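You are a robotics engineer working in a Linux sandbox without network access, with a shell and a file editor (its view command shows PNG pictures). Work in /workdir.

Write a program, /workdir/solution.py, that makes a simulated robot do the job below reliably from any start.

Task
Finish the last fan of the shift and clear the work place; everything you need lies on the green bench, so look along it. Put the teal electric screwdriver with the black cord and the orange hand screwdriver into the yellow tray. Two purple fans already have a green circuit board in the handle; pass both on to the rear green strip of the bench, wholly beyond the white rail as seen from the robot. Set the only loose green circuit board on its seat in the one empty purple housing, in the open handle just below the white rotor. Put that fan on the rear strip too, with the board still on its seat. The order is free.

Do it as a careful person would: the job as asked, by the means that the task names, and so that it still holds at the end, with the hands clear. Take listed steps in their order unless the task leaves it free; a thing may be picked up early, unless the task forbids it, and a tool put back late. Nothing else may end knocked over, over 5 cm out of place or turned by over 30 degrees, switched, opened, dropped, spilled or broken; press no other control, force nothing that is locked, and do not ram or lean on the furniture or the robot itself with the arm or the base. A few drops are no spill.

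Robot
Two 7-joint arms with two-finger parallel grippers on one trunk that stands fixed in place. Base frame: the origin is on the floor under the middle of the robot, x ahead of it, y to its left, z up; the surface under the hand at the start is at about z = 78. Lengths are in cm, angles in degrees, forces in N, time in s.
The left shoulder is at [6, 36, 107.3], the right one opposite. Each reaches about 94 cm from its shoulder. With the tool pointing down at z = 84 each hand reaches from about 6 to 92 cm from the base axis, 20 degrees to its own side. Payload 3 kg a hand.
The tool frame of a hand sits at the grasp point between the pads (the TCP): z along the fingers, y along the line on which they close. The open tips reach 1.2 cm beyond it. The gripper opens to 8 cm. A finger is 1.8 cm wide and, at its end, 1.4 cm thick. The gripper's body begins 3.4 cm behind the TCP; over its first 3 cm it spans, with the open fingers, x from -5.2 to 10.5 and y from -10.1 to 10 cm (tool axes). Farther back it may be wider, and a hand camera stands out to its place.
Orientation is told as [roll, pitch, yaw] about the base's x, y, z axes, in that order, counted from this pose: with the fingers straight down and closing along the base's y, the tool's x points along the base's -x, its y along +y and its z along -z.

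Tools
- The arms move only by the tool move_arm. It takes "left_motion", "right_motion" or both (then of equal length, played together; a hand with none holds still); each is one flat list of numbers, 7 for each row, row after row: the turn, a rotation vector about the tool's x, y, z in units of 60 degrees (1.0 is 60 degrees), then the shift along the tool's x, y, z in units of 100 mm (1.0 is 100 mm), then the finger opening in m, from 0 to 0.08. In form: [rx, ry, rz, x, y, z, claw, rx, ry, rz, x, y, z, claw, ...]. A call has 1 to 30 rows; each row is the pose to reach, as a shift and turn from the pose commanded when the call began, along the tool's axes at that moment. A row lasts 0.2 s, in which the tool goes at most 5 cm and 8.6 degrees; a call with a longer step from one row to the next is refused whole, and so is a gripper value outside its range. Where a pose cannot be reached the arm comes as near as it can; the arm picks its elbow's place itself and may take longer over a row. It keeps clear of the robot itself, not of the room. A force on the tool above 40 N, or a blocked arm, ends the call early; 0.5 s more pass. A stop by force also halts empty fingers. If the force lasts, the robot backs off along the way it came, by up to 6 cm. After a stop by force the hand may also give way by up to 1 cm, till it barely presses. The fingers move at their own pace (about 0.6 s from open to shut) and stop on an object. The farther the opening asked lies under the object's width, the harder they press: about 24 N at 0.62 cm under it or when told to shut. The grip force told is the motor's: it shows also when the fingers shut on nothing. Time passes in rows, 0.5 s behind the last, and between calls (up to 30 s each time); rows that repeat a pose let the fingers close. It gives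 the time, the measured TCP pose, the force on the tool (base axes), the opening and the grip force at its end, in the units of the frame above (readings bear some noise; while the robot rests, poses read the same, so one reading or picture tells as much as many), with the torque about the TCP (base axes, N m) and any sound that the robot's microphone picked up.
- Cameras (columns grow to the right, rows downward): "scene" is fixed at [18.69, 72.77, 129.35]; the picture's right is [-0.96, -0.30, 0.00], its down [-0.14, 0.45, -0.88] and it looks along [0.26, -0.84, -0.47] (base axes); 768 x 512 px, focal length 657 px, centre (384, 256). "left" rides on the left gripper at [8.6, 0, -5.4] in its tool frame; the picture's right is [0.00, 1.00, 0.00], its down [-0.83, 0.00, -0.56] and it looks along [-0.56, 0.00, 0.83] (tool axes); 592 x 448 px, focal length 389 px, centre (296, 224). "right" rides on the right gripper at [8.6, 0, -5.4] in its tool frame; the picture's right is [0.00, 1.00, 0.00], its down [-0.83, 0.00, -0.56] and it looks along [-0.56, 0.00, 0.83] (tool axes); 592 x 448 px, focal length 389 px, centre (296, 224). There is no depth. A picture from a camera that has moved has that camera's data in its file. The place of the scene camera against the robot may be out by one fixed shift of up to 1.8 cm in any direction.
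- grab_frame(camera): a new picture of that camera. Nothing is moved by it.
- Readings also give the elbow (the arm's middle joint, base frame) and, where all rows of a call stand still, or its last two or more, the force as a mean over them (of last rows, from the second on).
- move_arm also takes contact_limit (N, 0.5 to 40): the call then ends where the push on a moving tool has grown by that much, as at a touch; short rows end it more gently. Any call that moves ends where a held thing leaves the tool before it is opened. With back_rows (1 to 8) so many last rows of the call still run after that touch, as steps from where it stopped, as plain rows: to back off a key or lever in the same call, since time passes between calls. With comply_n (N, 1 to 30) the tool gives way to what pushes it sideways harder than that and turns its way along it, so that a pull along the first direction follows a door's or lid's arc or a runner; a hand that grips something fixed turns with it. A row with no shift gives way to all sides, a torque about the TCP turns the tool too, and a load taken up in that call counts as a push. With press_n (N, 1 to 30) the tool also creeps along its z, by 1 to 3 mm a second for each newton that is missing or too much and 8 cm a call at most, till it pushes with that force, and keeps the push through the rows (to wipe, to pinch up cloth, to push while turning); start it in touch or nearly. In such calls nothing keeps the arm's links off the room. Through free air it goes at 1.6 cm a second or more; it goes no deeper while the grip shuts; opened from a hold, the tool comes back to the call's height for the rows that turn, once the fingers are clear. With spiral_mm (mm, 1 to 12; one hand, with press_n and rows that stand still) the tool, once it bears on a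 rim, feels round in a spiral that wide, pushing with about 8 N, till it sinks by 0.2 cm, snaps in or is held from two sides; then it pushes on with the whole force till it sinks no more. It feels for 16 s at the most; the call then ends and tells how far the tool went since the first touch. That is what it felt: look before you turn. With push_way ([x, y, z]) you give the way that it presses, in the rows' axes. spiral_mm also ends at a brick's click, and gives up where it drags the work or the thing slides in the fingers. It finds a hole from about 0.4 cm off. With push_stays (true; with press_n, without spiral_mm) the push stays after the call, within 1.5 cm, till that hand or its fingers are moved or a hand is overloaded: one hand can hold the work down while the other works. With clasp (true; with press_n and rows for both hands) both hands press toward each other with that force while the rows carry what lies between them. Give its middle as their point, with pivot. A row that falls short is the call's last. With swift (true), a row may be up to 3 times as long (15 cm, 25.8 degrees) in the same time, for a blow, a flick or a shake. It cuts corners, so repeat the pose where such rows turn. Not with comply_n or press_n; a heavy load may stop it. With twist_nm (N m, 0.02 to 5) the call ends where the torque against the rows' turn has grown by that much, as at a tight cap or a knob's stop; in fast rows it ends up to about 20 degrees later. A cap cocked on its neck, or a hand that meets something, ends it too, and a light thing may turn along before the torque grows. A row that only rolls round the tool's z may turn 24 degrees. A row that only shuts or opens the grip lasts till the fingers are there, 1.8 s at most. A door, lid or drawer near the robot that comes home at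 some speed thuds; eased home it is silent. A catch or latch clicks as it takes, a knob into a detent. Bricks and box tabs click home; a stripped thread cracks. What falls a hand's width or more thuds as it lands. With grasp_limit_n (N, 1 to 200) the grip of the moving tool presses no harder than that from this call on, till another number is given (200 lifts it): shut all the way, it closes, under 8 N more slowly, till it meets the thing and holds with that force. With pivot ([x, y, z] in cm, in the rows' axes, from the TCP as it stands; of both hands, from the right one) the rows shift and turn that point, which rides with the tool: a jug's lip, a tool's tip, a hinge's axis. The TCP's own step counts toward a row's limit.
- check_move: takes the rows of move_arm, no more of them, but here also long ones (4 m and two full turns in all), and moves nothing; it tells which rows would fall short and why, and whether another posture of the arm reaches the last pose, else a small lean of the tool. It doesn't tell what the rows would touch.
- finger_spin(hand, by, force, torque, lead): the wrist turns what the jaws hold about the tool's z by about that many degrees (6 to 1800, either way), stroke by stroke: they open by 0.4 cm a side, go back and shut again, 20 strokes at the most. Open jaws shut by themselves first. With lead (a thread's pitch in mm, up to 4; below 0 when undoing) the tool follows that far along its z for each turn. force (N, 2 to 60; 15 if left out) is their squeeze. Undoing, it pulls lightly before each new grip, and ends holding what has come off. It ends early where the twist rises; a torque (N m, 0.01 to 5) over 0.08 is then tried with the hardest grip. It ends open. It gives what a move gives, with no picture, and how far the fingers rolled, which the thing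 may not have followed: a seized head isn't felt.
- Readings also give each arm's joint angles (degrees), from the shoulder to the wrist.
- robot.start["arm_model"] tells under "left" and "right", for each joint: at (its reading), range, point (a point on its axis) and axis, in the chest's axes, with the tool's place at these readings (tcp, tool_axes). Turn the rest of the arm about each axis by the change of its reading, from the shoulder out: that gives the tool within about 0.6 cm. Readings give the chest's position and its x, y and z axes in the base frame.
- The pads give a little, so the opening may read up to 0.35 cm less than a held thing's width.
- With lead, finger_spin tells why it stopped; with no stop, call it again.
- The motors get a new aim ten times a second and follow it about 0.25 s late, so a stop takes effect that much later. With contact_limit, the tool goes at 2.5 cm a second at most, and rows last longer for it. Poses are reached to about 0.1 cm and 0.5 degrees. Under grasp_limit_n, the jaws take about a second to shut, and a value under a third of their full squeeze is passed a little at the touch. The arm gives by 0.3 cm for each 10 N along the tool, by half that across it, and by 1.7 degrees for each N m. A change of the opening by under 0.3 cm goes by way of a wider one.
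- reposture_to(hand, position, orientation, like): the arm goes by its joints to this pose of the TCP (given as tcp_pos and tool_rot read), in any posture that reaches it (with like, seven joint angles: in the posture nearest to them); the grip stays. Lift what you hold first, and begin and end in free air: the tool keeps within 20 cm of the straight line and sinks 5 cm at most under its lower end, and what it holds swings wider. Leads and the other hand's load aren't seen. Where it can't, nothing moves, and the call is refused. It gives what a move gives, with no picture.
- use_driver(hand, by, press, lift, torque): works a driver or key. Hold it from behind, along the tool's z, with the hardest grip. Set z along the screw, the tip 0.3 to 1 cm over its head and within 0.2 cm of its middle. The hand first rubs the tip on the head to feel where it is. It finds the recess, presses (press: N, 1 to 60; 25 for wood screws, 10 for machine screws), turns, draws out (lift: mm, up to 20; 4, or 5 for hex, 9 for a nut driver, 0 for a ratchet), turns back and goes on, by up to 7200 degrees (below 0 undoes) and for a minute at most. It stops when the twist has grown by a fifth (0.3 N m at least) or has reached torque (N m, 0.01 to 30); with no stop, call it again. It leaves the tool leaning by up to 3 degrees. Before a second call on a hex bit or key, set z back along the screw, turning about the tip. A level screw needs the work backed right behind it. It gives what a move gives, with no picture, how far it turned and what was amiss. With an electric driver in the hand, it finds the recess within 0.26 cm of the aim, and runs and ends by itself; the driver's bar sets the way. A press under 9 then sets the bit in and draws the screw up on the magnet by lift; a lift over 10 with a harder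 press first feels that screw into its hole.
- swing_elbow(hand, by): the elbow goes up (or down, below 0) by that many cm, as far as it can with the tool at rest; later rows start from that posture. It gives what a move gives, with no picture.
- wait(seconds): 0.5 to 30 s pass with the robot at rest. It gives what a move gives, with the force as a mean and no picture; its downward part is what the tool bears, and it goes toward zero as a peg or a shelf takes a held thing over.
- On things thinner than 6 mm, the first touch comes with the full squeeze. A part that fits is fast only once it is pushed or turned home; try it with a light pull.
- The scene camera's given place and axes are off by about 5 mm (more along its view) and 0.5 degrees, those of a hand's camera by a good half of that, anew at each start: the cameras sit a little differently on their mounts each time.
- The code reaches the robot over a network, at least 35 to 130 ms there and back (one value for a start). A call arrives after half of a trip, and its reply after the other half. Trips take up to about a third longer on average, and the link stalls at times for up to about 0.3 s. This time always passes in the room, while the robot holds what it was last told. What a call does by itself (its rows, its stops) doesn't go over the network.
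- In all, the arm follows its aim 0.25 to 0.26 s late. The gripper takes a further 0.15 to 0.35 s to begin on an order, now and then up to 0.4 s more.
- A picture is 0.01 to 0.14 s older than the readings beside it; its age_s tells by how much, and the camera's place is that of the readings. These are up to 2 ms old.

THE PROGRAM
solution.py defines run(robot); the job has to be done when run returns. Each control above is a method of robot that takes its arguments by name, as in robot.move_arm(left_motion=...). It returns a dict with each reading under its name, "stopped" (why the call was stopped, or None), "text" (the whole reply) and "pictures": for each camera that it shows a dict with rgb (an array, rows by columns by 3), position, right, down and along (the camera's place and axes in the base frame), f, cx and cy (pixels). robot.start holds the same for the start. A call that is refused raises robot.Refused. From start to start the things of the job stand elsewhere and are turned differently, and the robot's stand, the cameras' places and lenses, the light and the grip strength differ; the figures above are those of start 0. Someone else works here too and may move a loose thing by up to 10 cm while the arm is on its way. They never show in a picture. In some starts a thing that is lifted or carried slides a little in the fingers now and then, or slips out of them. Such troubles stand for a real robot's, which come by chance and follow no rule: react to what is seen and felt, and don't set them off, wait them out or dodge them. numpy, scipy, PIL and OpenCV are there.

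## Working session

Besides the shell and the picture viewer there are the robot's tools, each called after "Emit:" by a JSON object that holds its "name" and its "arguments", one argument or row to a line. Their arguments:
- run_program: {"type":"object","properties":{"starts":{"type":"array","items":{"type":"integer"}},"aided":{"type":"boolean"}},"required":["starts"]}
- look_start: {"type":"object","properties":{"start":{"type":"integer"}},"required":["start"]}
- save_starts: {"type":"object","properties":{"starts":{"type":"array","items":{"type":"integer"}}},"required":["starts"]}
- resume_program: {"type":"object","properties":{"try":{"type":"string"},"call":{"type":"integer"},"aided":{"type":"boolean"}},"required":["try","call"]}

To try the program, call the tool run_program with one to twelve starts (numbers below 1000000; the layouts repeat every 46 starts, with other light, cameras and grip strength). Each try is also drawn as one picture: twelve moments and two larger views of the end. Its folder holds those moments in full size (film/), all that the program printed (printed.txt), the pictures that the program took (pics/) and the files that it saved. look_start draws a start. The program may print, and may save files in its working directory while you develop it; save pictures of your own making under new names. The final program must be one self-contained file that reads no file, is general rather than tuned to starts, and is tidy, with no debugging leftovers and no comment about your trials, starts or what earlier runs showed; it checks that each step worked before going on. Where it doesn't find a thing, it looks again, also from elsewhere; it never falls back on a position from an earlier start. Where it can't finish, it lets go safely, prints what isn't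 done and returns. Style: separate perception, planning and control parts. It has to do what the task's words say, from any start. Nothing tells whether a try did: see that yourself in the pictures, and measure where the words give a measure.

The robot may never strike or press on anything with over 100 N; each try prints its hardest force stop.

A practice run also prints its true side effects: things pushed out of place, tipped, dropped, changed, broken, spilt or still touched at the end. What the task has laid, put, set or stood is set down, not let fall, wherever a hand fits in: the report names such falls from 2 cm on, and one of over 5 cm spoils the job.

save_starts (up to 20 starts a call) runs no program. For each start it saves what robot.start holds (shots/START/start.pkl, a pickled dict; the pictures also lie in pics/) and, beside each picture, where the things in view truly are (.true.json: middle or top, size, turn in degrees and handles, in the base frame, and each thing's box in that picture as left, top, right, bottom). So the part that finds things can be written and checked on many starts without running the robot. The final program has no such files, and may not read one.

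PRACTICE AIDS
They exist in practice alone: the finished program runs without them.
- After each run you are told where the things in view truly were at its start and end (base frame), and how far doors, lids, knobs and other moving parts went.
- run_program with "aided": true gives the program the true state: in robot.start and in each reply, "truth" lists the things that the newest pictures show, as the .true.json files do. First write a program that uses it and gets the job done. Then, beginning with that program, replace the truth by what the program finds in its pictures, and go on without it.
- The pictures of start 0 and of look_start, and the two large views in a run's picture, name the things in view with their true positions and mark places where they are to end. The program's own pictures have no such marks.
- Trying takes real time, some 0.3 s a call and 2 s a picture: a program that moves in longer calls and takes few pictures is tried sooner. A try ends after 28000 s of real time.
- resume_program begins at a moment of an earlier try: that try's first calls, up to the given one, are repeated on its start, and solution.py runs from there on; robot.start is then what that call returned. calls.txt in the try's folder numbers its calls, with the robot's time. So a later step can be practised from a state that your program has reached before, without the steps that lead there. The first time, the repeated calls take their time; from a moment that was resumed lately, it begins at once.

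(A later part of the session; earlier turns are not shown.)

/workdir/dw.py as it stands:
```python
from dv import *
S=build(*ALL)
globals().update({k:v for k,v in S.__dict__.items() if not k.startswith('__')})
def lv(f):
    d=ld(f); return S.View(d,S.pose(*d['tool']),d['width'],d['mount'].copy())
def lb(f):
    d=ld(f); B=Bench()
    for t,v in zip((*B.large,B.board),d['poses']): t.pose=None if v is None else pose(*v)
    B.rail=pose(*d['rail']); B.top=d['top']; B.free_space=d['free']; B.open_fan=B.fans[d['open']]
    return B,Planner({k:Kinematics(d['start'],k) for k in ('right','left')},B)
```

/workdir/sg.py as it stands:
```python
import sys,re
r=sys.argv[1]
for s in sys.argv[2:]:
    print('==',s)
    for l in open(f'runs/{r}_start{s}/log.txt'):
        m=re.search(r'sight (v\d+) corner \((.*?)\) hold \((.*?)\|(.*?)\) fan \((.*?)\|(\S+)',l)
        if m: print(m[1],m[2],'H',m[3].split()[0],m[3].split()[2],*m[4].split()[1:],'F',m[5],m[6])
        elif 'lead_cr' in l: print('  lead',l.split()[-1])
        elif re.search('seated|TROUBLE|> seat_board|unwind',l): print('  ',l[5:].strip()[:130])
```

```bash
cd /workdir; cat dev_log.py dev_seat.py; python sg.py 035 0 4 5 13
```

```text
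import pickle as _pk, time as _time, traceback as _tb
_LOG=open('log.txt','w'); _T0=_time.time(); _N=[0]; _TR={}
def log(*a): print('%4.0f'%(_time.time()-_T0),*a,file=_LOG,flush=True)
def fmt(p):
    if isinstance(p,Pose): return '(%.2f %.2f %.2f|%.1f %.1f %.1f)'%(*p.pos,p.yaw,p.pitch,p.roll)
    if isinstance(p,Fit): return 'fit%.2f'%p.support+fmt(p.pose)
    if isinstance(p,Thing): return p.model.name+(fmt(p.pose) if p.pose else '?')
    if isinstance(p,Grip): return 'g'+fmt(p.pose)
    if isinstance(p,Transfer): return f'{p.side} {fmt(p.grip)} -> {fmt(p.goal)}'
    if isinstance(p,View): return 'v%s'%getattr(p,'n','')
    if isinstance(p,(list,tuple)): return '['+' '.join(fmt(q) for q in p[:3])+(f' ..{len(p)}]' if len(p)>3 else ']')
    if isinstance(p,float): return '%.2f'%p
    if isinstance(p,(Arm,Job,Bench,Planner)): return getattr(p,'side','')
    if isinstance(p,Model): return p.name
    if isinstance(p,np.ndarray): return ''
    if callable(p): return ''
    return str(p)
def _trace(owner,name,before=False):
    f=getattr(owner,name) if owner else globals()[name]
    def g(*a,**k):
        t=' '.join(fmt(x) for x in a)
        if before: log('>',name,t)
        try: r=f(*a,**k)
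        except Exception as e:
            log(' !',name,type(e).__name__,str(e)[:150]); raise
        if not before: log('  ',name,t,'=>',fmt(r))
        return r
    setattr(owner,name,g) if owner else globals().__setitem__(name,g)
_pic=Arm.picture
def _picture(arm):
    grab=arm.robot.grab_frame; got=[]
    class R:
        def grab_frame(s,**k): got.append(grab(**k)); return got[0]
    rob=arm.robot; arm.robot=R()
    try: v=_pic(arm)
    finally: arm.robot=rob
    p=got[0]['pictures'][arm.side]; _N[0]+=1; v.n=_N[0]
    d={k:np.array(p[k]) for k in ['position','right','down','along','f','cx','cy']}
    d.update(jpg=cv2.imencode('.png',np.asarray(p['rgb']))[1],truth=got[0].get('truth'),side=arm.side,width=arm.width,tool=[*arm.tool.pos,arm.tool.yaw,arm.tool.pitch,arm.tool.roll],mount=arm.mount.copy())
    _pk.dump(d,open('v%d.pkl'%_N[0],'wb'))
    return v
Arm.picture=_picture
_rel=Arm.release
def _release(arm,*a):
    log('   release at',fmt(arm.tool),'w',arm.width,'F',arm.force.__round__(1)); _rel(arm,*a)
Arm.release=_release
_car=Arm.carry
def _carry(arm,path):
    log('   carry n',len(path),'z %.1f..%.1f'%(min(p.pos[2] for p in path),max(p.pos[2] for p in path)),'mid',path[len(path)//2].pos.round().tolist(),'w',arm.width); _car(arm,path)
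Arm.carry=_carry
_si=Thing.still_in
def _still(th,v):
    f=fit_outline(th.model.edges,[v],th.pose); log('   still',fmt(v),'%.2f'%f.support,fmt(th.pose.inverse()@f.pose)); return _si(th,v)
Thing.still_in=_still
_cf=Bench.fit_near
def _confirm(b,th,v,g):
    r=_cf(b,th,v,g); log('   confirm',fmt(v),th.model.name,fmt(r),'moved %.1f'%(distance(g,r.pose) if r else -1)); return r
Bench.fit_near=_confirm
_uw=Arm.unwind
def _unwind(arm,g):
    log('   unwind',arm.side,fmt(g),arm.joints.round().astype(int).tolist())
    try: _uw(arm,g)
    except Trouble as e: log('   unwind failed',str(e)[:200]); raise
Arm.unwind=_unwind
_rec=Job.recover
def _recover(job,t):
    log('   TROUBLE',type(t).__name__,str(t)[:140],fmt(job.busy.tool),job.busy.joints.round().astype(int).tolist()); _rec(job,t)
Job.recover=_recover
_seated=is_seated
def is_seated(b,**k):
    r=_seated(b,**k); log('   seated',r,fmt(SEAT.inverse()@b)); return r
_sg=Job.sight
def _sight(job):
    f0=job.bench.open_fan.pose
    r=_sg(job); log('   sight v%d'%_N[0],'corner',fmt(r[1]@pose(1.61,-1.42,-0.1)),'hold',fmt(job.hold),'fan',fmt(f0.inverse()@job.bench.open_fan.pose)); return r
Job.sight=_sight
_br=Job.bring
def _bring(job,th,t):
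    b=job.bench; _pk.dump(dict(poses=[None if t.pose is None else t.pose.values for t in (*b.large,b.board)],rail=b.rail.values,top=b.top,free=b.free_space,open=b.fans.index(b.open_fan),start={k:v for k,v in job.busy.robot.start.items() if k in ('arm_model','chest position','chest axes')}),open('b%d.pkl'%_N[0],'wb'))
    return _br(job,th,t)
Job.bring=_bring
for _n in ('pursue','bring','seat_board'): _trace(Job,_n,True)
for _n in ('emptiness','lead_crosses','fit_leaning_driver','fit_leaning_fan','board_on_fan','fit_tilted_board','mount_from_fan'): _trace(None,_n)
_run=run
def run(robot):
    try: _run(robot)
    except Exception: log(_tb.format_exc()); raise
    log('end')
_ord=Arm.order
def _order(arm,control,**k):
    s=_ord(arm,control,**k)
    if s or arm.force>8: log('   STOP',arm.side,fmt(arm.tool),'F %.0f'%arm.force,s[:110])
    return s
Arm.order=_order
_ch=Job.chores
Job.chores=lambda job:{k:v for k,v in _ch(job).items() if k.startswith('board')}
Job.ROUNDS=1; Job.TRIES=4
== 0
   > seat_board  left False
v21 0.26 -1.96 5.52|0.7 30.1 8.1 H -1.29 1.40 6.4 -0.3 F 0.02 0.01 0.06 0.3
v22 0.13 -2.01 3.84|-0.7 29.7 8.2 H -1.30 1.40 6.4 0.2 F -0.01 -0.01 -0.00 0.1
v23 1.37 -2.08 3.15|-1.7 18.9 7.9 H -1.29 1.44 5.3 0.3 F 0.13 -0.05 0.01 1.0
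  lead True
v24 2.36 -1.81 3.74|7.3 -4.7 -0.4 H -1.25 1.47 5.4 -0.0 F -0.31 -0.01 0.00 -6.5
v25 1.99 -2.08 3.78|1.7 -4.7 0.1 H -1.25 1.49 5.4 -0.0 F -0.13 -0.01 -0.02 -1.6
v26 2.03 -2.06 3.62|1.4 -1.1 0.3 H -1.22 1.48 4.7 0.4 F -0.16 -0.01 -0.06 -1.7
v27 1.93 -2.10 3.72|1.4 -4.9 -0.2 H -1.22 1.49 4.6 0.3 F -0.06 -0.01 0.05 -1.2
v28 1.98 -2.03 3.55|0.7 -1.1 0.5 H -1.18 1.49 3.4 0.6 F -0.11 -0.04 -0.00 -1.3
v29 1.96 -2.03 3.76|1.5 -5.0 -0.3 H -1.18 1.50 3.4 0.4 F -0.12 -0.03 -0.00 -1.4
v30 1.79 -2.05 3.22|-2.4 2.8 8.4 H -1.18 1.49 3.1 0.8 F -0.05 -0.10 -0.07 1.9
v31 1.85 -2.22 3.39|-0.6 -2.3 0.1 H -1.11 1.51 0.8 1.0 F -0.06 0.05 -0.02 0.6
   seated False (0.08 -0.02 0.26|-0.6 -2.3 0.1)
v32 1.86 -2.11 3.46|1.3 -0.1 0.8 H -1.14 1.48 0.8 1.6 F 0.06 0.05 0.14 -1.3
v33 1.79 -2.15 3.55|-0.0 -0.2 -0.2 H -1.14 1.48 0.8 1.4 F 0.01 0.01 -0.02 0.0
v34 1.75 -2.00 3.15|-0.7 3.4 8.3 H -1.12 1.50 0.8 1.6 F 0.04 -0.06 -0.05 0.6
v35 1.81 -2.24 3.33|-1.3 -0.1 -0.4 H -1.12 1.49 0.6 1.3 F -0.05 0.09 -0.07 1.7
   seated False (0.07 -0.02 0.25|-1.3 -0.1 -0.4)
v36 1.81 -2.15 3.42|1.0 -0.1 0.2 H -1.14 1.48 0.7 1.5 F 0.09 0.09 0.12 -1.0
v37 1.82 -2.16 3.56|-0.3 0.2 -0.2 H -1.13 1.47 0.8 1.5 F -0.03 0.01 -0.01 0.0
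v38 1.77 -2.09 3.20|-1.3 3.0 8.1 H -1.13 1.50 0.9 1.6 F 0.00 0.00 -0.09 1.3
   seated False (0.02 -0.13 0.22|2.2 1.6 -5.6)
  lead True
   > seat_board  left True
   TROUBLE Trouble the fingers met 0.0 cm instead of 0.9 cm (35.89 -2.27 82.93|-133.6 4.5 5.4) [13, 20, 35, 140, -43, 24, -48]
   seated False (-0.00 0.00 0.15|0.0 0.2 0.4)
  lead True
   > seat_board  left True
v49 1.75 -2.11 3.28|0.7 0.4 -0.0 H -1.18 1.60 5.8 -0.4 F -0.01 -0.03 0.04 -1.0
v50 1.78 -2.20 3.75|-1.5 -4.9 -0.1 H -1.17 1.62 5.8 -0.5 F -0.03 0.01 -0.00 1.4
v51 1.81 -2.15 3.58|-0.2 0.5 -0.2 H -1.18 1.59 6.1 -0.5 F 0.01 0.01 0.01 0.0
v52 1.73 -2.05 3.19|-1.5 2.2 7.1 H -1.18 1.61 5.6 -1.4 F 0.11 -0.06 -0.02 1.3
v53 1.68 -2.10 3.08|-2.2 0.8 4.1 H -1.18 1.61 6.6 2.9 F 0.01 -0.09 -0.03 2.1
   seated False (-0.04 0.13 0.14|-2.2 0.8 4.1)
v54 1.89 -2.14 3.61|0.2 -0.6 -0.5 H -1.21 1.55 6.2 2.6 F 0.01 -0.04 0.05 -0.2
v55 1.66 -2.10 3.01|-1.0 2.8 7.8 H -1.17 1.58 6.0 2.2 F 0.05 -0.03 0.01 0.9
v56 1.68 -2.11 3.13|-1.8 2.8 8.0 H -1.16 1.59 6.1 2.0 F 0.14 0.04 -0.04 1.7
   TROUBLE Slipped the held thing left the fingers (36.31 -2.15 82.88|-131.2 6.1 1.7) [11, 22, 38, 138, -40, 30, -48]
   seated False (0.24 -0.03 0.21|0.1 -12.8 0.2)
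  lead True
   > seat_board  left True
   TROUBLE Touched the hand bears on something (36.29 -2.39 82.77|-132.2 18.7 -0.3) [16, 24, 39, 132, -51, 45, -38]
== 4
   > seat_board  right False
v24 0.05 -1.90 5.46|0.8 30.6 8.4 H -1.21 1.54 6.8 -0.2 F 0.04 -0.01 0.00 0.3
v25 0.20 -1.96 3.85|0.1 29.7 8.0 H -1.23 1.54 6.9 -0.2 F 0.02 0.00 0.01 0.0
v26 1.21 -2.20 3.12|-2.2 19.7 8.0 H -1.21 1.56 6.6 0.3 F 0.19 0.05 0.01 1.7
v27 1.41 -2.07 3.06|-0.7 20.2 7.6 H -1.20 1.57 6.5 -0.1 F 0.09 0.02 0.01 0.7
  lead False
v28 1.09 -1.90 3.08|-5.8 20.1 7.8 H -1.23 1.54 6.5 -0.2 F 0.23 -0.24 0.00 5.9
v29 1.18 -2.20 3.01|-1.8 20.0 7.6 H -1.22 1.54 6.5 -0.6 F 0.14 -0.00 -0.01 1.5
v30 1.46 -2.06 2.99|-0.1 19.9 8.0 H -1.20 1.56 6.4 -0.5 F 0.03 0.08 0.02 0.1
  lead True
v31 2.00 -2.12 3.80|0.9 -5.6 -0.1 H -1.22 1.54 5.9 -0.7 F -0.11 0.04 -0.01 -0.7
v32 1.95 -2.07 3.81|0.4 -5.1 -0.0 H -1.22 1.54 5.9 -0.6 F -0.09 -0.03 0.00 -0.8
v33 1.92 -1.95 3.55|0.7 0.3 0.4 H -1.22 1.54 6.0 -0.4 F -0.11 -0.03 -0.02 -0.7
v34 1.87 -2.08 3.58|0.5 -0.2 -0.3 H -1.22 1.55 6.0 -0.6 F -0.05 -0.04 -0.01 -0.3
v35 1.78 -2.12 3.23|-2.4 3.0 7.9 H -1.18 1.57 6.0 -0.3 F -0.02 -0.03 -0.07 2.1
v36 1.88 -2.30 3.44|-0.7 -1.4 -0.2 H -1.15 1.57 4.5 -0.6 F -0.01 0.07 0.00 0.4
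   seated False (0.11 -0.10 0.33|-0.7 -1.4 -0.2)
v37 1.83 -2.08 3.44|1.4 0.5 0.6 H -1.18 1.57 4.7 0.0 F 0.06 -0.02 0.07 -1.3
v38 1.83 -2.14 3.57|0.1 0.1 0.0 H -1.17 1.57 4.8 -0.1 F 0.02 0.00 -0.01 -0.0
v39 1.77 -2.09 3.16|-1.2 2.7 8.1 H -1.17 1.57 4.5 -0.1 F 0.03 -0.03 -0.02 0.9
v40 1.85 -2.22 3.31|-0.4 -0.4 0.2 H -1.15 1.57 4.0 0.3 F -0.04 -0.02 -0.04 0.3
   seated False (0.08 -0.03 0.24|-0.4 -0.4 0.2)
v41 1.83 -2.17 3.55|1.5 -0.2 0.3 H -1.16 1.57 4.2 0.3 F 0.08 0.04 0.08 -1.2
v42 1.81 -2.10 3.58|0.0 -0.2 -0.0 H -1.16 1.57 4.1 0.5 F -0.00 -0.00 0.00 0.0
v43 1.76 -2.08 3.25|-1.3 1.7 7.8 H -1.14 1.56 3.2 0.1 F 0.06 -0.05 0.01 1.1
v44 1.84 -2.19 3.32|-0.4 -1.7 0.5 H -1.10 1.57 1.5 0.8 F -0.05 -0.01 -0.09 0.7
   seated False (0.07 0.00 0.22|-0.4 -1.7 0.5)
v45 1.81 -2.04 3.50|1.0 -0.9 0.7 H -1.08 1.56 0.6 1.5 F 0.06 -0.02 0.07 -1.0
v46 1.82 -2.03 3.58|0.4 -0.0 0.1 H -1.08 1.57 0.6 1.3 F -0.05 -0.01 -0.00 -0.6
v47 1.68 -2.01 3.09|-0.9 2.7 8.4 H -1.01 1.60 0.6 1.6 F 0.06 -0.03 0.04 1.3
   seated False (-0.01 0.19 0.27|-2.0 -1.3 7.0)
  lead True
   > seat_board  right True
v52 1.43 -2.07 3.31|-4.2 3.5 9.0 H -1.28 1.51 10.7 2.3 F 0.18 0.07 -0.07 3.0
v53 1.82 -2.08 3.81|1.4 -5.5 -0.7 H -1.27 1.51 10.0 1.4 F 0.11 0.02 0.08 -1.0
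v54 1.84 -2.15 3.61|-0.3 -0.2 0.3 H -1.28 1.49 9.6 1.7 F -0.00 0.00 -0.01 0.1
v55 1.70 -2.15 3.07|-1.6 3.2 7.7 H -1.25 1.52 9.8 1.4 F 0.10 -0.02 0.01 1.4
v56 1.80 -1.97 3.65|-0.3 -1.2 1.7 H -1.24 1.47 8.5 2.9 F 0.03 -0.14 -0.00 -0.2
v57 1.83 -2.16 3.44|-0.3 0.0 0.1 H -1.25 1.49 8.4 3.3 F 0.02 -0.02 -0.00 0.0
v58 1.82 -2.16 3.57|-0.2 -0.0 0.1 H -1.24 1.49 8.4 3.3 F -0.01 0.00 -0.00 -0.0
v59 1.70 -2.08 3.10|-1.3 2.9 7.4 H -1.19 1.54 8.5 2.8 F 0.06 -0.04 0.00 1.3
v60 1.78 -2.12 3.22|0.2 -0.8 0.3 H -1.21 1.51 7.6 3.2 F 0.12 -0.05 0.00 -0.2
   seated True (-0.01 0.06 0.14|0.2 -0.8 0.3)
   seated True (-0.03 0.05 0.04|-0.0 0.6 0.5)
== 5
   TROUBLE Trouble the views of the board do not agree (60.42 -7.28 84.80|57.1 -0.6 0.0) [9, 31, 20, 113, -16, 38, -19]
   > seat_board  right False
v31 0.10 -1.94 5.48|0.1 30.6 9.2 H -1.24 1.47 6.5 0.9 F 0.09 0.05 0.03 0.4
v32 0.16 -2.04 3.79|0.1 30.1 7.7 H -1.24 1.46 6.4 1.0 F -0.02 -0.01 0.01 -0.1
   TROUBLE Unseen the held board or the fan under it is not where it should be (45.82 9.07 83.69|44.3 -14.1 -6.7) [38, 27, 10, 123, -
   seated False (-0.30 0.00 0.50|-1.1 19.3 7.2)
  lead True
   > seat_board  right True
v38 1.17 -2.16 3.11|-1.9 21.5 6.7 H -1.18 1.37 8.1 -0.3 F 0.06 0.02 0.04 0.3
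v39 2.10 -2.09 3.72|2.5 -6.8 0.3 H -1.13 1.43 6.7 0.1 F -0.25 0.03 0.06 -2.1
v40 2.17 -2.05 3.74|2.0 -5.0 0.6 H -1.13 1.44 6.6 0.7 F -0.27 -0.00 -0.00 -2.2
v41 2.00 -2.05 3.77|1.3 -4.8 -0.5 H -1.13 1.43 6.6 0.0 F -0.12 -0.00 0.01 -1.0
v42 2.02 -2.12 3.78|0.7 -4.9 -0.3 H -1.14 1.42 6.7 -0.2 F -0.13 -0.01 -0.03 -1.1
v43 1.88 -2.15 3.82|0.5 -5.4 0.1 H -1.15 1.40 6.5 -0.3 F -0.05 -0.01 0.02 -0.3
v44 1.89 -2.19 3.48|0.6 0.3 0.1 H -1.14 1.41 6.7 -0.1 F -0.03 -0.01 -0.05 -0.4
v45 1.77 -1.99 3.17|-0.5 3.2 7.8 H -1.14 1.40 6.7 -0.2 F 0.05 -0.09 0.02 0.5
v46 1.74 -2.08 3.10|0.1 0.3 0.3 H -1.12 1.44 6.9 0.1 F 0.06 -0.09 -0.01 -0.1
   seated True (-0.04 0.10 0.05|0.1 0.3 0.3)
== 13
   > seat_board  left False
   TROUBLE Trouble the fingers met 0.0 cm instead of 0.9 cm (50.14 -8.70 80.19|-89.2 -8.0 0.2) [49, 35, -4, 113, 17, 27, -58]
   > seat_board  left False
v32 0.21 -1.95 5.51|0.9 30.0 8.8 H -1.30 1.44 6.0 0.4 F 0.04 -0.01 -0.03 0.3
v33 0.19 -2.00 3.82|-0.3 30.1 7.2 H -1.28 1.45 6.1 0.2 F 0.03 -0.01 0.08 -0.0
v34 1.38 -2.12 3.12|-1.3 19.3 7.6 H -1.26 1.45 5.6 0.2 F 0.10 0.04 -0.06 0.8
  lead True
v35 2.02 -1.71 3.69|5.6 -5.0 0.1 H -1.25 1.47 5.6 0.2 F -0.06 -0.22 0.08 -5.7
v36 1.82 -2.03 3.73|0.4 0.0 -0.0 H -1.26 1.47 5.7 -0.1 F 0.01 -0.00 -0.01 -0.6
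v37 1.81 -2.03 3.54|-1.0 0.0 0.1 H -1.26 1.46 5.7 0.0 F 0.01 -0.15 -0.01 0.9
v38 1.81 -2.14 3.44|0.0 0.2 0.4 H -1.27 1.48 6.1 0.8 F -0.03 -0.03 0.01 -0.0
v39 1.79 -2.03 3.16|-0.7 2.3 8.3 H -1.26 1.46 5.4 0.9 F 0.05 -0.06 -0.02 0.6
v40 1.95 -1.98 3.62|-0.4 0.7 2.2 H -1.27 1.45 5.9 3.2 F -0.16 -0.15 -0.09 0.6
v41 1.76 -2.10 3.71|1.4 -5.6 -0.6 H -1.24 1.45 5.4 2.5 F 0.07 -0.00 0.09 -1.6
v42 1.76 -2.18 3.54|-0.2 0.2 -0.2 H -1.24 1.45 5.6 2.4 F 0.05 0.05 0.01 0.2
v43 1.74 -2.08 3.07|0.4 3.1 7.9 H -1.24 1.47 5.5 2.7 F 0.07 -0.02 0.00 -0.3
v44 1.83 -2.13 3.63|0.4 -0.3 -0.2 H -1.25 1.44 5.0 2.3 F 0.03 0.04 0.01 -0.6
v45 1.75 -2.04 3.16|0.1 2.6 7.8 H -1.22 1.46 4.6 2.2 F 0.02 0.00 -0.01 -0.3
v46 1.91 -2.23 3.50|-1.7 -1.5 -1.8 H -1.29 1.40 3.4 0.2 F 0.03 0.01 -0.10 1.2
   seated False (0.17 -0.00 0.35|-1.7 -1.5 -1.8)
   seated False (-0.36 -0.32 0.38|-2.9 6.0 -6.6)
  lead True
   > seat_board  left True
v52 1.30 -2.55 3.64|-2.8 5.6 -6.3 H -1.21 1.58 5.7 0.4 F 0.04 0.01 0.01 -0.3
v53 1.70 -2.14 3.79|-0.8 -4.2 0.1 H -1.21 1.58 6.1 0.3 F 0.05 -0.02 0.02 0.7
v54 1.84 -2.17 3.54|-0.2 0.2 0.4 H -1.23 1.57 6.0 0.7 F 0.02 0.01 -0.02 0.0
v55 1.78 -2.08 3.16|0.6 2.9 7.8 H -1.23 1.58 5.9 0.5 F 0.06 0.02 -0.01 -0.5
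v56 1.91 -2.22 3.34|-1.3 -1.6 0.6 H -1.27 1.52 4.3 0.8 F -0.01 0.03 -0.09 0.3
   seated False (0.16 -0.01 0.25|-1.3 -1.6 0.6)
v57 1.82 -2.12 3.34|1.9 0.6 0.4 H -1.20 1.57 4.7 1.3 F -0.00 0.02 0.11 -1.4
v58 1.82 -2.22 3.55|-0.6 0.7 0.4 H -1.22 1.56 5.3 1.7 F 0.03 0.02 -0.00 0.6
v59 1.78 -2.10 3.15|0.2 2.0 7.5 H -1.19 1.57 4.4 1.4 F 0.05 0.01 -0.00 0.0
v60 1.81 -2.13 3.20|1.0 -0.7 0.2 H -1.20 1.55 3.8 1.7 F 0.15 -0.01 -0.01 -0.9
   seated True (0.01 0.02 0.12|1.0 -0.7 0.2)
```

```bash
cd /workdir; cat sh.py t52.py; cat runs/035_start0/log.txt | cut -c1-170 | sed -n 1,200p | grep -v "sight v"; ls runs/035_start0
```

```text
from dv import *
import sys
# sh.py cols scale crop(x0,x1,y0,y1|-) files...
cols=int(sys.argv[1]); sc=float(sys.argv[2]); c=[0,592,0,448] if sys.argv[3]=='-' else list(map(int,sys.argv[3].split(',')))
ims=[]
for f in sys.argv[4:]:
    im=ld(f)['rgb'] if f.endswith('pkl') else cv2.imread(f)[:,:,::-1]
    im=np.ascontiguousarray(im[c[2]:c[3],c[0]:c[1]]); cv2.putText(im,f.split('_start')[-1][:-4],(3,14),0,.5,(255,255,0),1); ims.append(im)
sheet('v/a.png',ims,cols,sc)
from dw import *
import sys
ims=[]
for d in sys.argv[1:]:
    L=[l for l in open(f'runs/{d}/log.txt') if 'board_on_fan' in l]
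    for l in (L[0],L[-2] if len(L)>2 else L[-1])[(0 if d==sys.argv[1] else 1):]:
        m=re.search(r'(v\d+) fan\((.*?)\|(\S+)',l); v=lv(f'runs/{d}/{m[1]}.pkl'); F=pose(*map(float,m[2].split()),float(m[3]))
        im=grid(rectify(v,F,3.4,-2.6,2.6,-5.2,2,0.015),-2.6,2.6,-5.2,2,0.015,1.0,.2); cv2.putText(im,d[4:],(100,40),0,.6,(255,255,0),1); ims.append(im)
sheet('v/a.png',ims,min(len(ims),3 if len(ims)<7 else 4),1 if len(ims)<7 else .8)
   0 > pursue  survey of the bench, and with it the whole job 
  49    confirm v7 fan fit0.98(36.36 -0.05 78.00|55.9 0.0 0.0) moved 0.2
  49    emptiness v7 (36.36 -0.05 78.00|55.9 0.0 0.0) => 0.59
  53    confirm v8 fan fit0.96(63.10 18.71 78.80|-93.3 0.0 0.0) moved 0.9
  53    emptiness v8 (63.10 18.71 78.80|-93.3 0.0 0.0) => -0.20
  57    confirm v9 fan fit0.98(63.13 27.97 78.80|-96.3 0.0 0.0) moved 0.9
  57    emptiness v9 (63.13 27.97 78.80|-96.3 0.0 0.0) => -0.36
  63    confirm v10 circuit board fit0.99(56.37 -17.75 78.44|-155.5 12.0 0.0) moved 0.1
  63 > pursue  board onto its seat 
  68    confirm v11 fan fit0.99(36.40 -0.06 78.00|55.9 0.0 0.0) moved 0.0
  69    board_on_fan v11 fan(36.40 -0.06 78.00|55.9 0.0 0.0) => None
  74    confirm v12 circuit board fit0.99(56.38 -17.74 78.44|-155.5 12.0 0.0) moved 0.0
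 106    mount_from_fan [v13 v14 v15 ..4] (36.40 -0.06 78.00|55.9 0.0 0.0) => fit0.98(36.41 -0.05 78.00|56.2 0.0 0.0)
 112    confirm v17 circuit board fit0.99(56.39 -17.78 78.44|-155.2 12.0 0.0) moved 0.0
 123    fit_tilted_board [v17 v18 v19] (56.39 -17.78 78.44|-155.2 12.0 0.0) => fit0.96(56.40 -17.79 78.45|-155.2 12.6 0.2)
 123 > seat_board  left False
 126    still v20 0.94 (-0.02 -0.03 -0.01|0.1 0.0 -0.0)
 147    carry n 39 z 81.1..85.5 mid [57.0, 6.0, 81.0] w 0.95
 200    lead_crosses v23  => True
 327    seated False (0.08 -0.02 0.26|-0.6 -2.3 0.1)
 382    seated False (0.07 -0.02 0.25|-1.3 -0.1 -0.4)
 451    release at (36.25 -2.16 83.18|-132.1 0.9 1.6) w 0.95 F 1.1
 465    confirm v41 fan fit0.94(35.65 -0.56 78.00|43.5 0.0 0.0) moved 0.3
 466    board_on_fan v41 fan(35.65 -0.56 78.00|43.5 0.0 0.0) => (36.41 -1.08 81.37|45.9 1.5 -5.5)
 480    fit_tilted_board [v41 v42 v43] (36.41 -1.08 81.37|45.9 1.5 -5.5) => fit0.82(36.42 -1.09 81.40|45.9 1.6 -5.6)
 480    seated False (0.02 -0.13 0.22|2.2 1.6 -5.6)
 480    lead_crosses v41  => True
 480 > seat_board  left True
 484    still v44 0.88 (-0.02 0.03 0.00|-0.2 0.0 0.0)
 499  ! seat_board Trouble the fingers met 0.0 cm instead of 0.9 cm
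 499    TROUBLE Trouble the fingers met 0.0 cm instead of 0.9 cm (35.89 -2.27 82.93|-133.6 4.5 5.4) [13, 20, 35, 140, -43, 24, -48]
 499    release at (35.89 -2.27 82.93|-133.6 4.5 5.4) w 0.0 F 1.2
 511    confirm v45 fan fit0.95(35.61 -0.62 78.00|42.9 0.0 0.0) moved 0.1
 511    board_on_fan v45 fan(35.61 -0.62 78.00|42.9 0.0 0.0) => (36.24 -1.07 81.22|42.9 1.8 0.2)
 524    fit_tilted_board [v45 v46 v47] (36.24 -1.07 81.22|42.9 1.8 0.2) => fit0.74(36.25 -1.07 81.34|43.0 0.2 0.4)
 524    seated False (-0.00 0.00 0.15|0.0 0.2 0.4)
 524    lead_crosses v45  => True
 524 > seat_board  left True
 527    still v48 0.88 (0.01 0.00 0.00|-0.0 -0.0 0.0)
 649    seated False (-0.04 0.13 0.14|-2.2 0.8 4.1)
 708  ! seat_board Slipped the held thing left the fingers
 708    TROUBLE Slipped the held thing left the fingers (36.31 -2.15 82.88|-131.2 6.1 1.7) [11, 22, 38, 138, -40, 30, -48]
 708    release at (36.31 -2.15 82.88|-131.2 6.1 1.7) w 0.02 F 1.5
 723    confirm v57 fan fit0.96(35.96 -0.45 78.00|47.7 0.0 0.0) moved 0.1
 724    board_on_fan v57 fan(35.96 -0.45 78.00|47.7 0.0 0.0) => (36.83 -0.68 81.34|47.7 -11.2 0.8)
 735    fit_tilted_board [v57 v58 v59] (36.83 -0.68 81.34|47.7 -11.2 0.8) => fit0.74(36.82 -0.67 81.38|47.8 -12.8 0.2)
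 735    seated False (0.24 -0.03 0.21|0.1 -12.8 0.2)
 735    lead_crosses v57  => True
 735 > seat_board  left True
 739    still v60 0.87 (-0.04 0.03 0.01|-0.0 -0.0 -0.0)
 749  ! seat_board Touched the hand bears on something
 749    TROUBLE Touched the hand bears on something (36.29 -2.39 82.77|-132.2 18.7 -0.3) [16, 24, 39, 132, -51, 45, -38]
 749    release at (36.29 -2.39 82.77|-132.2 18.7 -0.3) w 1.42 F 6.8
 767 end
calls.txt
film
film.png
log.txt
pics
printed.txt
solution.py
v1.pkl
v10.pkl
v11.pkl
v12.pkl
v13.pkl
v14.pkl
v15.pkl
v16.pkl
v17.pkl
v18.pkl
v19.pkl
v2.pkl
v20.pkl
v21.pkl
v22.pkl
v23.pkl
v24.pkl
v25.pkl
v26.pkl
v27.pkl
v28.pkl
v29.pkl
v3.pkl
v30.pkl
v31.pkl
v32.pkl
v33.pkl
v34.pkl
v35.pkl
v36.pkl
v37.pkl
v38.pkl
v39.pkl
v4.pkl
v40.pkl
v41.pkl
v42.pkl
v43.pkl
v44.pkl
v45.pkl
v46.pkl
v47.pkl
v48.pkl
v49.pkl
v5.pkl
v50.pkl
v51.pkl
v52.pkl
v53.pkl
v54.pkl
v55.pkl
v56.pkl
v57.pkl
v58.pkl
v59.pkl
v6.pkl
v60.pkl
v7.pkl
v8.pkl
v9.pkl
```

```bash
cd /workdir; python sg.py 035 12 1 2 7 10 14
```

```text
== 12
   > seat_board  right False
   TROUBLE Slipped the held thing left the fingers (52.58 -11.20 80.19|7.6 -6.5 -0.4) [37, 24, -8, 135, 2, 15, 21]
   > seat_board  right False
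v30 0.16 -1.96 5.50|0.5 29.7 8.8 H -1.21 1.54 5.9 0.4 F -0.01 0.03 0.01 0.2
v31 0.22 -1.98 3.80|0.2 29.9 8.1 H -1.20 1.56 6.0 0.4 F -0.01 0.00 -0.00 -0.1
v32 1.24 -1.97 3.10|-1.3 20.1 7.7 H -1.19 1.56 6.3 0.4 F 0.21 -0.06 0.02 1.7
v33 1.43 -2.11 3.15|-1.0 18.9 6.8 H -1.15 1.58 5.1 -0.5 F 0.05 0.01 -0.01 0.8
  lead True
v34 1.76 -1.99 3.77|2.7 -4.7 0.9 H -1.25 1.51 5.8 0.6 F 0.26 -0.08 -0.01 -2.6
v35 1.59 -2.15 3.53|-0.1 -0.1 -0.2 H -1.25 1.51 6.0 0.6 F 0.21 0.04 0.01 0.1
v36 1.55 -2.23 3.50|-1.2 0.3 -0.6 H -1.24 1.52 6.4 0.3 F 0.19 0.07 -0.01 1.3
v37 1.54 -2.31 3.53|-1.5 -0.4 -0.1 H -1.24 1.52 6.3 0.3 F 0.24 0.15 -0.01 1.2
v38 1.68 -2.19 3.66|-0.6 -0.4 0.1 H -1.24 1.50 5.9 0.4 F 0.10 0.05 0.02 0.7
v39 1.83 -2.17 3.61|-0.2 0.1 -0.1 H -1.25 1.51 6.0 0.4 F -0.01 -0.00 -0.04 0.2
v40 1.75 -2.08 3.08|-0.3 2.8 7.9 H -1.21 1.53 5.7 0.2 F 0.06 0.01 0.04 0.5
v41 1.84 -2.24 3.32|-1.4 0.0 -0.3 H -1.22 1.51 5.9 0.0 F -0.11 0.03 -0.07 1.3
   seated False (0.09 -0.02 0.24|-1.4 0.0 -0.3)
v42 1.76 -2.18 3.53|0.9 0.0 0.3 H -1.24 1.50 6.0 0.2 F 0.09 0.09 0.07 -1.1
v43 1.82 -2.13 3.58|0.0 0.2 -0.3 H -1.27 1.47 6.3 -0.2 F 0.01 -0.01 -0.01 0.0
v44 1.77 -2.06 3.19|-1.4 1.5 9.2 H -1.20 1.54 4.6 0.7 F -0.02 0.03 -0.06 0.5
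v45 1.76 -2.10 3.43|-1.4 -0.2 3.7 H -1.21 1.50 4.4 4.4 F 0.04 -0.02 0.08 1.0
v46 1.92 -2.03 3.62|1.0 0.3 0.0 H -1.22 1.49 4.5 4.1 F -0.04 -0.13 -0.03 -1.3
v47 1.93 -2.05 3.63|0.5 -0.6 0.0 H -1.21 1.50 4.3 4.2 F -0.09 -0.05 -0.05 -0.8
v48 1.93 -2.12 3.70|-0.6 0.1 0.2 H -1.21 1.50 4.3 4.2 F -0.13 -0.04 -0.00 0.7
v49 2.06 -1.89 3.75|3.0 -0.8 -0.1 H -1.20 1.49 3.2 3.9 F -0.15 -0.05 0.00 -2.6
v50 2.03 -1.69 3.63|6.0 -4.3 -0.6 H -1.17 1.51 3.8 3.5 F -0.13 -0.19 0.06 -5.9
v51 1.77 -1.94 3.18|-1.9 2.2 8.2 H -1.16 1.51 2.7 3.8 F -0.02 -0.20 0.00 1.2
v52 1.76 -2.06 3.26|-2.2 2.2 7.6 H -1.12 1.53 2.1 3.1 F -0.02 -0.04 -0.07 1.9
v53 1.63 -2.25 3.52|-3.2 1.1 0.4 H -1.16 1.52 3.2 3.3 F 0.07 -0.02 0.08 3.3
v54 1.86 -2.09 3.60|0.1 -0.4 -0.1 H -1.18 1.50 2.7 3.2 F 0.00 0.00 0.00 -0.1
v55 1.72 -2.11 3.19|-1.2 2.7 8.0 H -1.16 1.50 2.5 3.3 F 0.07 0.04 -0.02 1.0
   seated True (-0.04 0.01 0.01|0.0 1.4 0.3)
== 1
   > seat_board  right False
v24 0.15 -1.96 5.55|-0.1 30.6 7.9 H -1.24 1.38 6.7 -0.5 F 0.06 -0.05 0.01 0.2
v25 0.18 -2.06 3.72|-0.4 29.7 8.4 H -1.23 1.41 6.3 0.1 F 0.01 0.03 0.04 -0.0
v26 1.31 -2.04 3.09|-1.6 20.1 8.6 H -1.24 1.39 5.9 0.6 F 0.08 0.02 0.01 1.0
  lead True
v27 1.63 -2.25 3.71|-0.8 -4.6 -1.1 H -1.18 1.47 6.4 -0.4 F 0.12 0.10 -0.02 1.5
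v28 1.67 -2.26 3.46|-1.3 0.2 -0.3 H -1.18 1.46 6.5 -0.6 F 0.11 0.07 0.02 1.1
v29 1.59 -2.25 3.59|-0.5 -0.1 -0.1 H -1.19 1.45 6.2 -0.4 F 0.12 0.11 -0.01 0.8
v30 1.77 -2.17 3.58|-0.7 -0.1 0.2 H -1.21 1.44 6.1 -0.1 F 0.06 0.01 0.00 0.4
v31 1.77 -1.99 3.16|-0.7 2.8 7.4 H -1.20 1.45 6.1 -0.6 F 0.02 -0.09 -0.03 1.1
v32 1.86 -2.25 3.34|-1.3 -0.3 1.1 H -1.19 1.47 5.9 0.3 F -0.08 0.02 -0.08 1.2
   seated False (0.11 -0.03 0.30|-1.3 -0.3 1.1)
v33 1.85 -2.14 3.45|2.1 0.0 -0.3 H -1.19 1.44 5.9 -0.0 F 0.16 0.08 0.10 -2.0
v34 1.86 -2.12 3.51|-0.1 -0.0 -0.1 H -1.23 1.43 5.8 0.2 F 0.01 0.00 0.02 0.1
v35 1.76 -2.06 3.15|-0.4 3.0 7.4 H -1.19 1.45 5.7 -0.3 F -0.02 -0.00 -0.02 0.5
v36 1.82 -2.09 3.58|-1.3 -0.4 1.9 H -1.22 1.39 5.6 1.9 F 0.05 -0.01 0.01 1.4
v37 1.89 -1.93 3.50|1.8 0.2 -0.4 H -1.18 1.43 5.7 1.6 F -0.07 -0.05 0.00 -1.3
v38 1.90 -1.93 3.57|1.3 -0.3 -0.4 H -1.21 1.43 5.7 1.0 F 0.03 -0.11 -0.02 -0.8
v39 1.89 -1.92 3.49|1.4 0.2 0.1 H -1.19 1.43 5.8 1.0 F 0.01 -0.11 0.02 -1.5
v40 1.91 -2.07 3.55|0.2 -0.8 0.1 H -1.23 1.40 5.2 1.5 F -0.03 -0.00 -0.00 -0.3
v41 1.78 -2.10 3.10|0.5 2.5 7.1 H -1.17 1.44 4.6 0.7 F 0.01 -0.00 -0.01 -0.8
v42 1.68 -2.27 3.52|0.3 1.2 0.4 H -1.18 1.43 5.6 0.9 F 0.09 0.07 0.00 -0.0
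v43 1.87 -2.15 3.50|-0.3 -0.3 0.6 H -1.19 1.42 5.2 1.4 F -0.01 0.02 -0.00 0.0
v44 1.75 -2.09 3.15|-0.6 2.5 7.1 H -1.15 1.45 4.6 0.8 F 0.04 -0.02 0.01 0.2
   seated True (-0.04 0.03 0.05|0.1 0.7 0.5)
== 2
   > seat_board  left False
v21 0.04 -1.93 5.41|-0.1 31.7 9.1 H -1.20 1.49 7.6 1.0 F 0.03 0.02 -0.01 0.4
v22 0.33 -2.06 3.80|-0.2 29.3 7.8 H -1.23 1.48 6.9 1.0 F -0.01 -0.04 -0.01 0.1
v23 1.56 -2.23 3.20|-0.3 19.4 8.2 H -1.27 1.42 5.9 1.2 F 0.04 0.12 0.03 -0.1
v24 1.40 -2.22 3.22|-1.4 20.1 7.7 H -1.25 1.43 5.9 1.1 F 0.09 0.11 0.01 1.3
  lead True
v25 2.22 -1.74 3.64|5.9 -4.7 -0.1 H -1.18 1.50 6.2 0.8 F -0.25 -0.14 0.02 -5.2
v26 2.08 -1.96 3.85|1.8 -5.1 -0.3 H -1.18 1.50 6.1 0.8 F -0.20 0.00 -0.01 -1.9
v27 2.04 -2.01 3.81|2.2 -4.7 -0.3 H -1.20 1.50 5.9 0.7 F -0.20 -0.04 -0.01 -1.7
v28 1.97 -1.99 3.82|1.2 -5.0 -0.2 H -1.20 1.50 6.0 0.5 F -0.15 -0.03 0.00 -1.2
v29 1.92 -2.04 3.55|1.0 0.4 0.6 H -1.17 1.50 6.1 1.1 F -0.12 0.01 -0.01 -0.9
v30 1.74 -2.06 3.12|-1.4 3.0 8.0 H -1.16 1.53 6.2 1.1 F 0.06 -0.07 -0.00 1.5
v31 1.82 -2.20 3.28|-0.2 -0.1 -0.2 H -1.17 1.52 6.1 1.1 F -0.10 0.03 -0.06 -0.3
   seated False (0.05 -0.02 0.21|-0.2 -0.1 -0.2)
v32 1.82 -2.13 3.55|1.7 -0.2 -0.4 H -1.18 1.50 6.0 0.9 F 0.10 0.06 0.07 -1.2
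v33 1.84 -2.22 3.53|0.1 0.2 -0.2 H -1.17 1.51 6.1 0.7 F 0.01 -0.00 0.01 0.2
v34 1.73 -2.00 3.11|-0.3 3.2 8.5 H -1.15 1.54 6.3 1.0 F 0.02 -0.06 -0.04 0.2
v35 1.77 -2.17 3.22|-1.6 0.7 3.4 H -1.15 1.51 7.0 4.3 F -0.05 -0.07 -0.05 1.8
   seated False (0.04 0.05 0.26|-1.6 0.7 3.4)
v36 1.75 -2.19 3.39|0.6 0.8 0.2 H -1.15 1.54 8.1 4.5 F 0.12 0.06 0.09 -0.7
v37 1.93 -2.07 3.50|-0.1 -0.7 0.0 H -1.16 1.52 7.6 4.5 F -0.00 -0.01 -0.01 -0.0
v38 1.88 -2.14 3.56|0.0 0.5 -0.3 H -1.17 1.52 7.7 4.5 F -0.01 0.01 -0.01 0.0
v39 1.70 -2.00 3.08|-1.4 2.9 8.1 H -1.15 1.54 7.6 4.1 F 0.07 -0.07 -0.01 1.7
v40 1.80 -2.16 3.33|-0.4 -1.4 -0.2 H -1.16 1.50 6.3 4.0 F 0.07 -0.02 -0.06 0.6
   seated False (0.03 0.04 0.22|-0.4 -1.4 -0.2)
v41 1.82 -2.11 3.48|0.9 0.2 -0.5 H -1.16 1.52 6.7 3.3 F 0.02 0.01 0.08 -0.5
v42 1.67 -1.95 3.03|-0.8 3.4 8.3 H -1.12 1.55 6.7 3.5 F 0.02 -0.04 0.01 0.3
v43 1.74 -2.08 3.17|-1.1 3.1 7.8 H -1.15 1.53 6.9 3.1 F 0.09 -0.03 -0.02 1.4
v44 1.81 -2.18 3.32|-0.2 -1.7 0.3 H -1.12 1.52 5.5 3.2 F -0.03 0.02 -0.08 0.1
   seated False (0.04 0.01 0.22|-0.2 -1.7 0.3)
   seated True (-0.04 -0.02 0.04|-0.7 1.0 0.5)
== 7
   > seat_board  left False
v24 0.01 -1.99 5.48|-0.9 29.8 10.1 H -1.13 1.50 5.5 2.0 F 0.03 -0.01 0.02 0.4
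v25 0.20 -2.02 3.84|-0.6 29.7 8.0 H -1.12 1.49 5.5 2.0 F -0.02 0.03 0.01 0.1
v26 1.35 -2.12 3.16|-2.0 18.6 7.3 H -1.09 1.49 3.9 1.2 F 0.15 0.05 0.02 1.5
  lead True
v27 2.14 -1.96 3.73|2.5 -3.9 0.8 H -1.16 1.45 4.9 2.0 F -0.18 -0.05 0.02 -1.8
v28 2.01 -2.10 3.78|1.2 -5.0 -0.2 H -1.15 1.47 5.0 1.8 F -0.15 0.01 -0.02 -1.4
v29 1.97 -2.04 3.77|1.5 -5.0 -0.3 H -1.15 1.47 5.0 1.7 F -0.12 -0.06 0.00 -1.2
v30 1.90 -2.10 3.52|1.5 -0.2 0.4 H -1.15 1.47 4.7 1.9 F -0.10 0.06 -0.01 -1.7
v31 1.77 -2.06 3.51|-0.3 0.2 -0.2 H -1.15 1.47 4.8 1.7 F 0.02 -0.01 0.01 0.0
v32 1.79 -2.17 3.12|0.0 2.8 8.2 H -1.16 1.47 4.5 2.0 F 0.00 0.10 -0.03 -0.2
v33 1.90 -2.32 3.38|-0.6 -0.2 -0.5 H -1.15 1.47 4.4 1.7 F -0.15 0.01 -0.09 0.6
   seated False (0.14 -0.12 0.30|-0.6 -0.2 -0.5)
v34 1.72 -2.12 3.37|1.9 -0.1 0.3 H -1.14 1.46 4.4 1.9 F 0.12 0.07 0.10 -1.4
v35 1.75 -2.08 3.65|-0.4 0.3 -0.3 H -1.15 1.45 4.6 1.8 F 0.04 -0.01 0.01 0.4
v36 1.87 -2.13 3.59|-0.2 -0.2 -0.1 H -1.15 1.47 4.5 1.8 F -0.00 0.02 0.00 -0.0
v37 1.83 -2.20 3.14|-1.9 2.7 8.7 H -1.16 1.46 4.3 2.2 F -0.13 0.09 -0.11 1.7
v38 1.86 -2.23 3.27|-0.5 -0.5 0.0 H -1.12 1.48 3.5 2.4 F -0.08 -0.01 0.00 0.8
   seated True (0.09 -0.03 0.19|-0.5 -0.5 0.0)
   seated True (-0.03 -0.03 0.05|0.5 0.8 0.1)
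== 10
   unwind right (25.87 11.71 102.00|-108.7 9.2 0.0) [-2, 26, 65, 137, -48, 30, -151]
   > seat_board  right False
v26 0.20 -1.97 5.44|0.2 30.9 8.1 H -1.29 1.42 7.1 0.3 F 0.02 0.00 0.00 0.4
v27 0.23 -1.98 3.83|-0.1 29.8 8.1 H -1.32 1.43 7.0 0.3 F 0.01 0.00 -0.01 0.2
v28 1.17 -2.08 3.02|-1.7 19.2 8.6 H -1.27 1.49 6.1 0.7 F 0.21 0.03 0.04 1.9
v29 1.23 -2.11 3.11|-1.1 20.5 8.1 H -1.27 1.49 6.7 0.9 F 0.15 0.04 0.01 1.1
v30 1.35 -2.02 3.14|-1.2 19.8 7.8 H -1.27 1.49 6.6 0.7 F 0.13 -0.04 -0.01 1.4
  lead True
v31 2.00 -2.13 3.80|1.6 -5.5 -0.2 H -1.26 1.50 6.3 0.5 F -0.09 0.10 0.02 -1.6
v32 1.82 -2.04 3.82|0.2 -5.4 -0.1 H -1.25 1.50 6.2 0.5 F 0.00 -0.03 -0.04 0.1
v33 1.95 -2.14 3.70|-1.1 0.1 -0.0 H -1.26 1.51 6.3 0.5 F -0.14 -0.02 -0.05 0.7
v34 2.04 -1.78 3.71|5.6 -5.1 -0.1 H -1.26 1.50 6.2 0.4 F -0.03 -0.13 0.08 -5.6
v35 1.78 -2.17 3.49|-0.6 0.3 -0.1 H -1.27 1.50 6.3 0.3 F 0.03 0.04 -0.00 0.3
v36 1.76 -2.06 3.20|-1.1 2.5 7.9 H -1.22 1.53 5.6 0.3 F 0.00 -0.05 -0.08 1.0
v37 1.77 -2.15 3.45|-1.6 -0.1 4.0 H -1.24 1.48 5.4 4.1 F 0.05 0.03 0.09 1.3
v38 1.88 -2.24 3.56|-0.3 -0.5 -0.6 H -1.22 1.47 4.9 3.7 F -0.05 0.07 -0.01 0.3
v39 1.96 -2.19 3.60|1.5 -0.4 -0.4 H -1.22 1.47 4.5 3.4 F -0.10 0.06 0.00 -1.6
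v40 1.87 -2.21 3.53|0.2 0.2 -0.0 H -1.22 1.47 4.5 3.5 F 0.03 0.06 -0.01 -0.0
v41 1.86 -2.11 3.52|0.3 -0.1 0.4 H -1.23 1.48 4.4 3.5 F -0.03 0.01 -0.01 -0.1
v42 1.69 -2.13 3.11|-1.5 2.8 7.4 H -1.20 1.49 4.3 3.0 F 0.11 0.03 0.04 1.5
v43 1.82 -2.11 3.20|-1.1 1.2 1.8 H -1.18 1.52 5.5 4.7 F -0.05 -0.09 -0.07 0.9
   seated False (0.07 0.10 0.22|-1.1 1.2 1.8)
v44 1.69 -2.16 3.51|-1.4 0.7 -0.4 H -1.26 1.47 6.1 4.2 F 0.16 0.05 0.04 1.2
v45 1.82 -2.14 3.50|-0.2 -0.1 0.1 H -1.25 1.47 6.2 4.3 F -0.04 -0.02 0.00 -0.0
v46 1.64 -2.05 3.09|-0.6 3.4 7.4 H -1.20 1.52 6.4 3.3 F 0.08 -0.06 0.00 1.0
v47 1.68 -2.06 3.22|-0.8 3.4 8.0 H -1.23 1.49 6.5 3.7 F 0.10 0.00 -0.00 0.5
v48 1.61 -2.10 3.45|-1.7 1.0 0.8 H -1.25 1.47 7.6 4.3 F 0.14 -0.07 0.00 1.5
v49 1.84 -2.21 3.58|-0.4 -0.4 -0.0 H -1.27 1.47 7.4 4.4 F 0.01 0.04 0.01 -0.0
v50 1.69 -2.11 3.14|-1.1 2.9 7.5 H -1.24 1.50 7.6 4.1 F 0.07 0.02 -0.01 1.6
   seated True (-0.04 -0.07 0.06|0.4 1.2 0.5)
== 14
   > seat_board  left False
v24 0.14 -1.97 5.59|-0.4 25.2 8.9 H -0.99 1.58 0.9 1.0 F 0.03 0.05 0.00 0.4
v25 0.17 -2.01 3.79|-0.2 30.0 8.1 H -0.98 1.59 1.1 1.1 F -0.01 0.02 0.03 0.2
v26 0.92 -2.14 3.17|-3.5 19.4 8.0 H -0.99 1.57 0.6 1.2 F 0.51 0.04 0.03 3.7
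v27 1.17 -2.17 3.12|-1.9 19.5 7.3 H -0.97 1.60 0.4 0.5 F 0.21 0.06 -0.01 1.7
v28 1.36 -2.15 3.07|-1.3 20.3 7.9 H -0.96 1.60 0.3 0.4 F 0.12 0.03 -0.01 1.5
  lead False
v29 1.05 -2.00 3.06|-3.7 20.1 8.3 H -0.96 1.60 0.4 0.6 F 0.34 -0.12 0.02 3.8
v30 1.42 -2.17 3.06|-0.0 19.7 7.3 H -0.97 1.59 0.2 -0.1 F 0.06 0.06 -0.02 0.0
  lead True
v31 2.08 -2.09 3.77|2.3 -5.2 0.1 H -0.99 1.56 -0.1 0.3 F -0.15 0.04 0.02 -2.0
v32 1.95 -2.09 3.75|0.9 -4.7 0.4 H -1.00 1.56 -0.2 0.6 F -0.07 0.06 -0.01 -1.0
v33 1.92 -2.10 3.59|0.8 -0.7 -0.0 H -1.00 1.54 -0.8 0.6 F -0.10 -0.02 0.00 -0.7
v34 1.70 -2.09 3.10|-1.6 2.5 8.1 H -0.96 1.56 -1.2 0.8 F 0.09 -0.04 0.01 1.4
   TROUBLE Slipped the held thing left the fingers (34.02 -1.13 82.81|129.6 -1.3 0.9) [-10, 29, 57, 140, -45, 33, -146]
   unwind left (34.11 -0.50 102.00|127.1 9.2 0.0) [-37, 45, 83, 144, -73, 44, -132]
   seated True (-0.04 -0.08 -0.03|0.0 1.9 -0.2)
```

```bash
cd /workdir; cat dw.py | head -40; python sh.py 4 1.3 160,450,150,380 runs/035_start0/v{23,24,30,31,35,38,39,40,41,44,45,46,47,53,56,57}.pkl
```

```text
from dv import *
S=build(*ALL)
globals().update({k:v for k,v in S.__dict__.items() if not k.startswith('__')})
def lv(f):
    d=ld(f); return S.View(d,S.pose(*d['tool']),d['width'],d['mount'].copy())
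def lb(f):
    d=ld(f); B=Bench()
    for t,v in zip((*B.large,B.board),d['poses']): t.pose=None if v is None else pose(*v)
    B.rail=pose(*d['rail']); B.top=d['top']; B.free_space=d['free']; B.open_fan=B.fans[d['open']]
    return B,Planner({k:Kinematics(d['start'],k) for k in ('right','left')},B)
```

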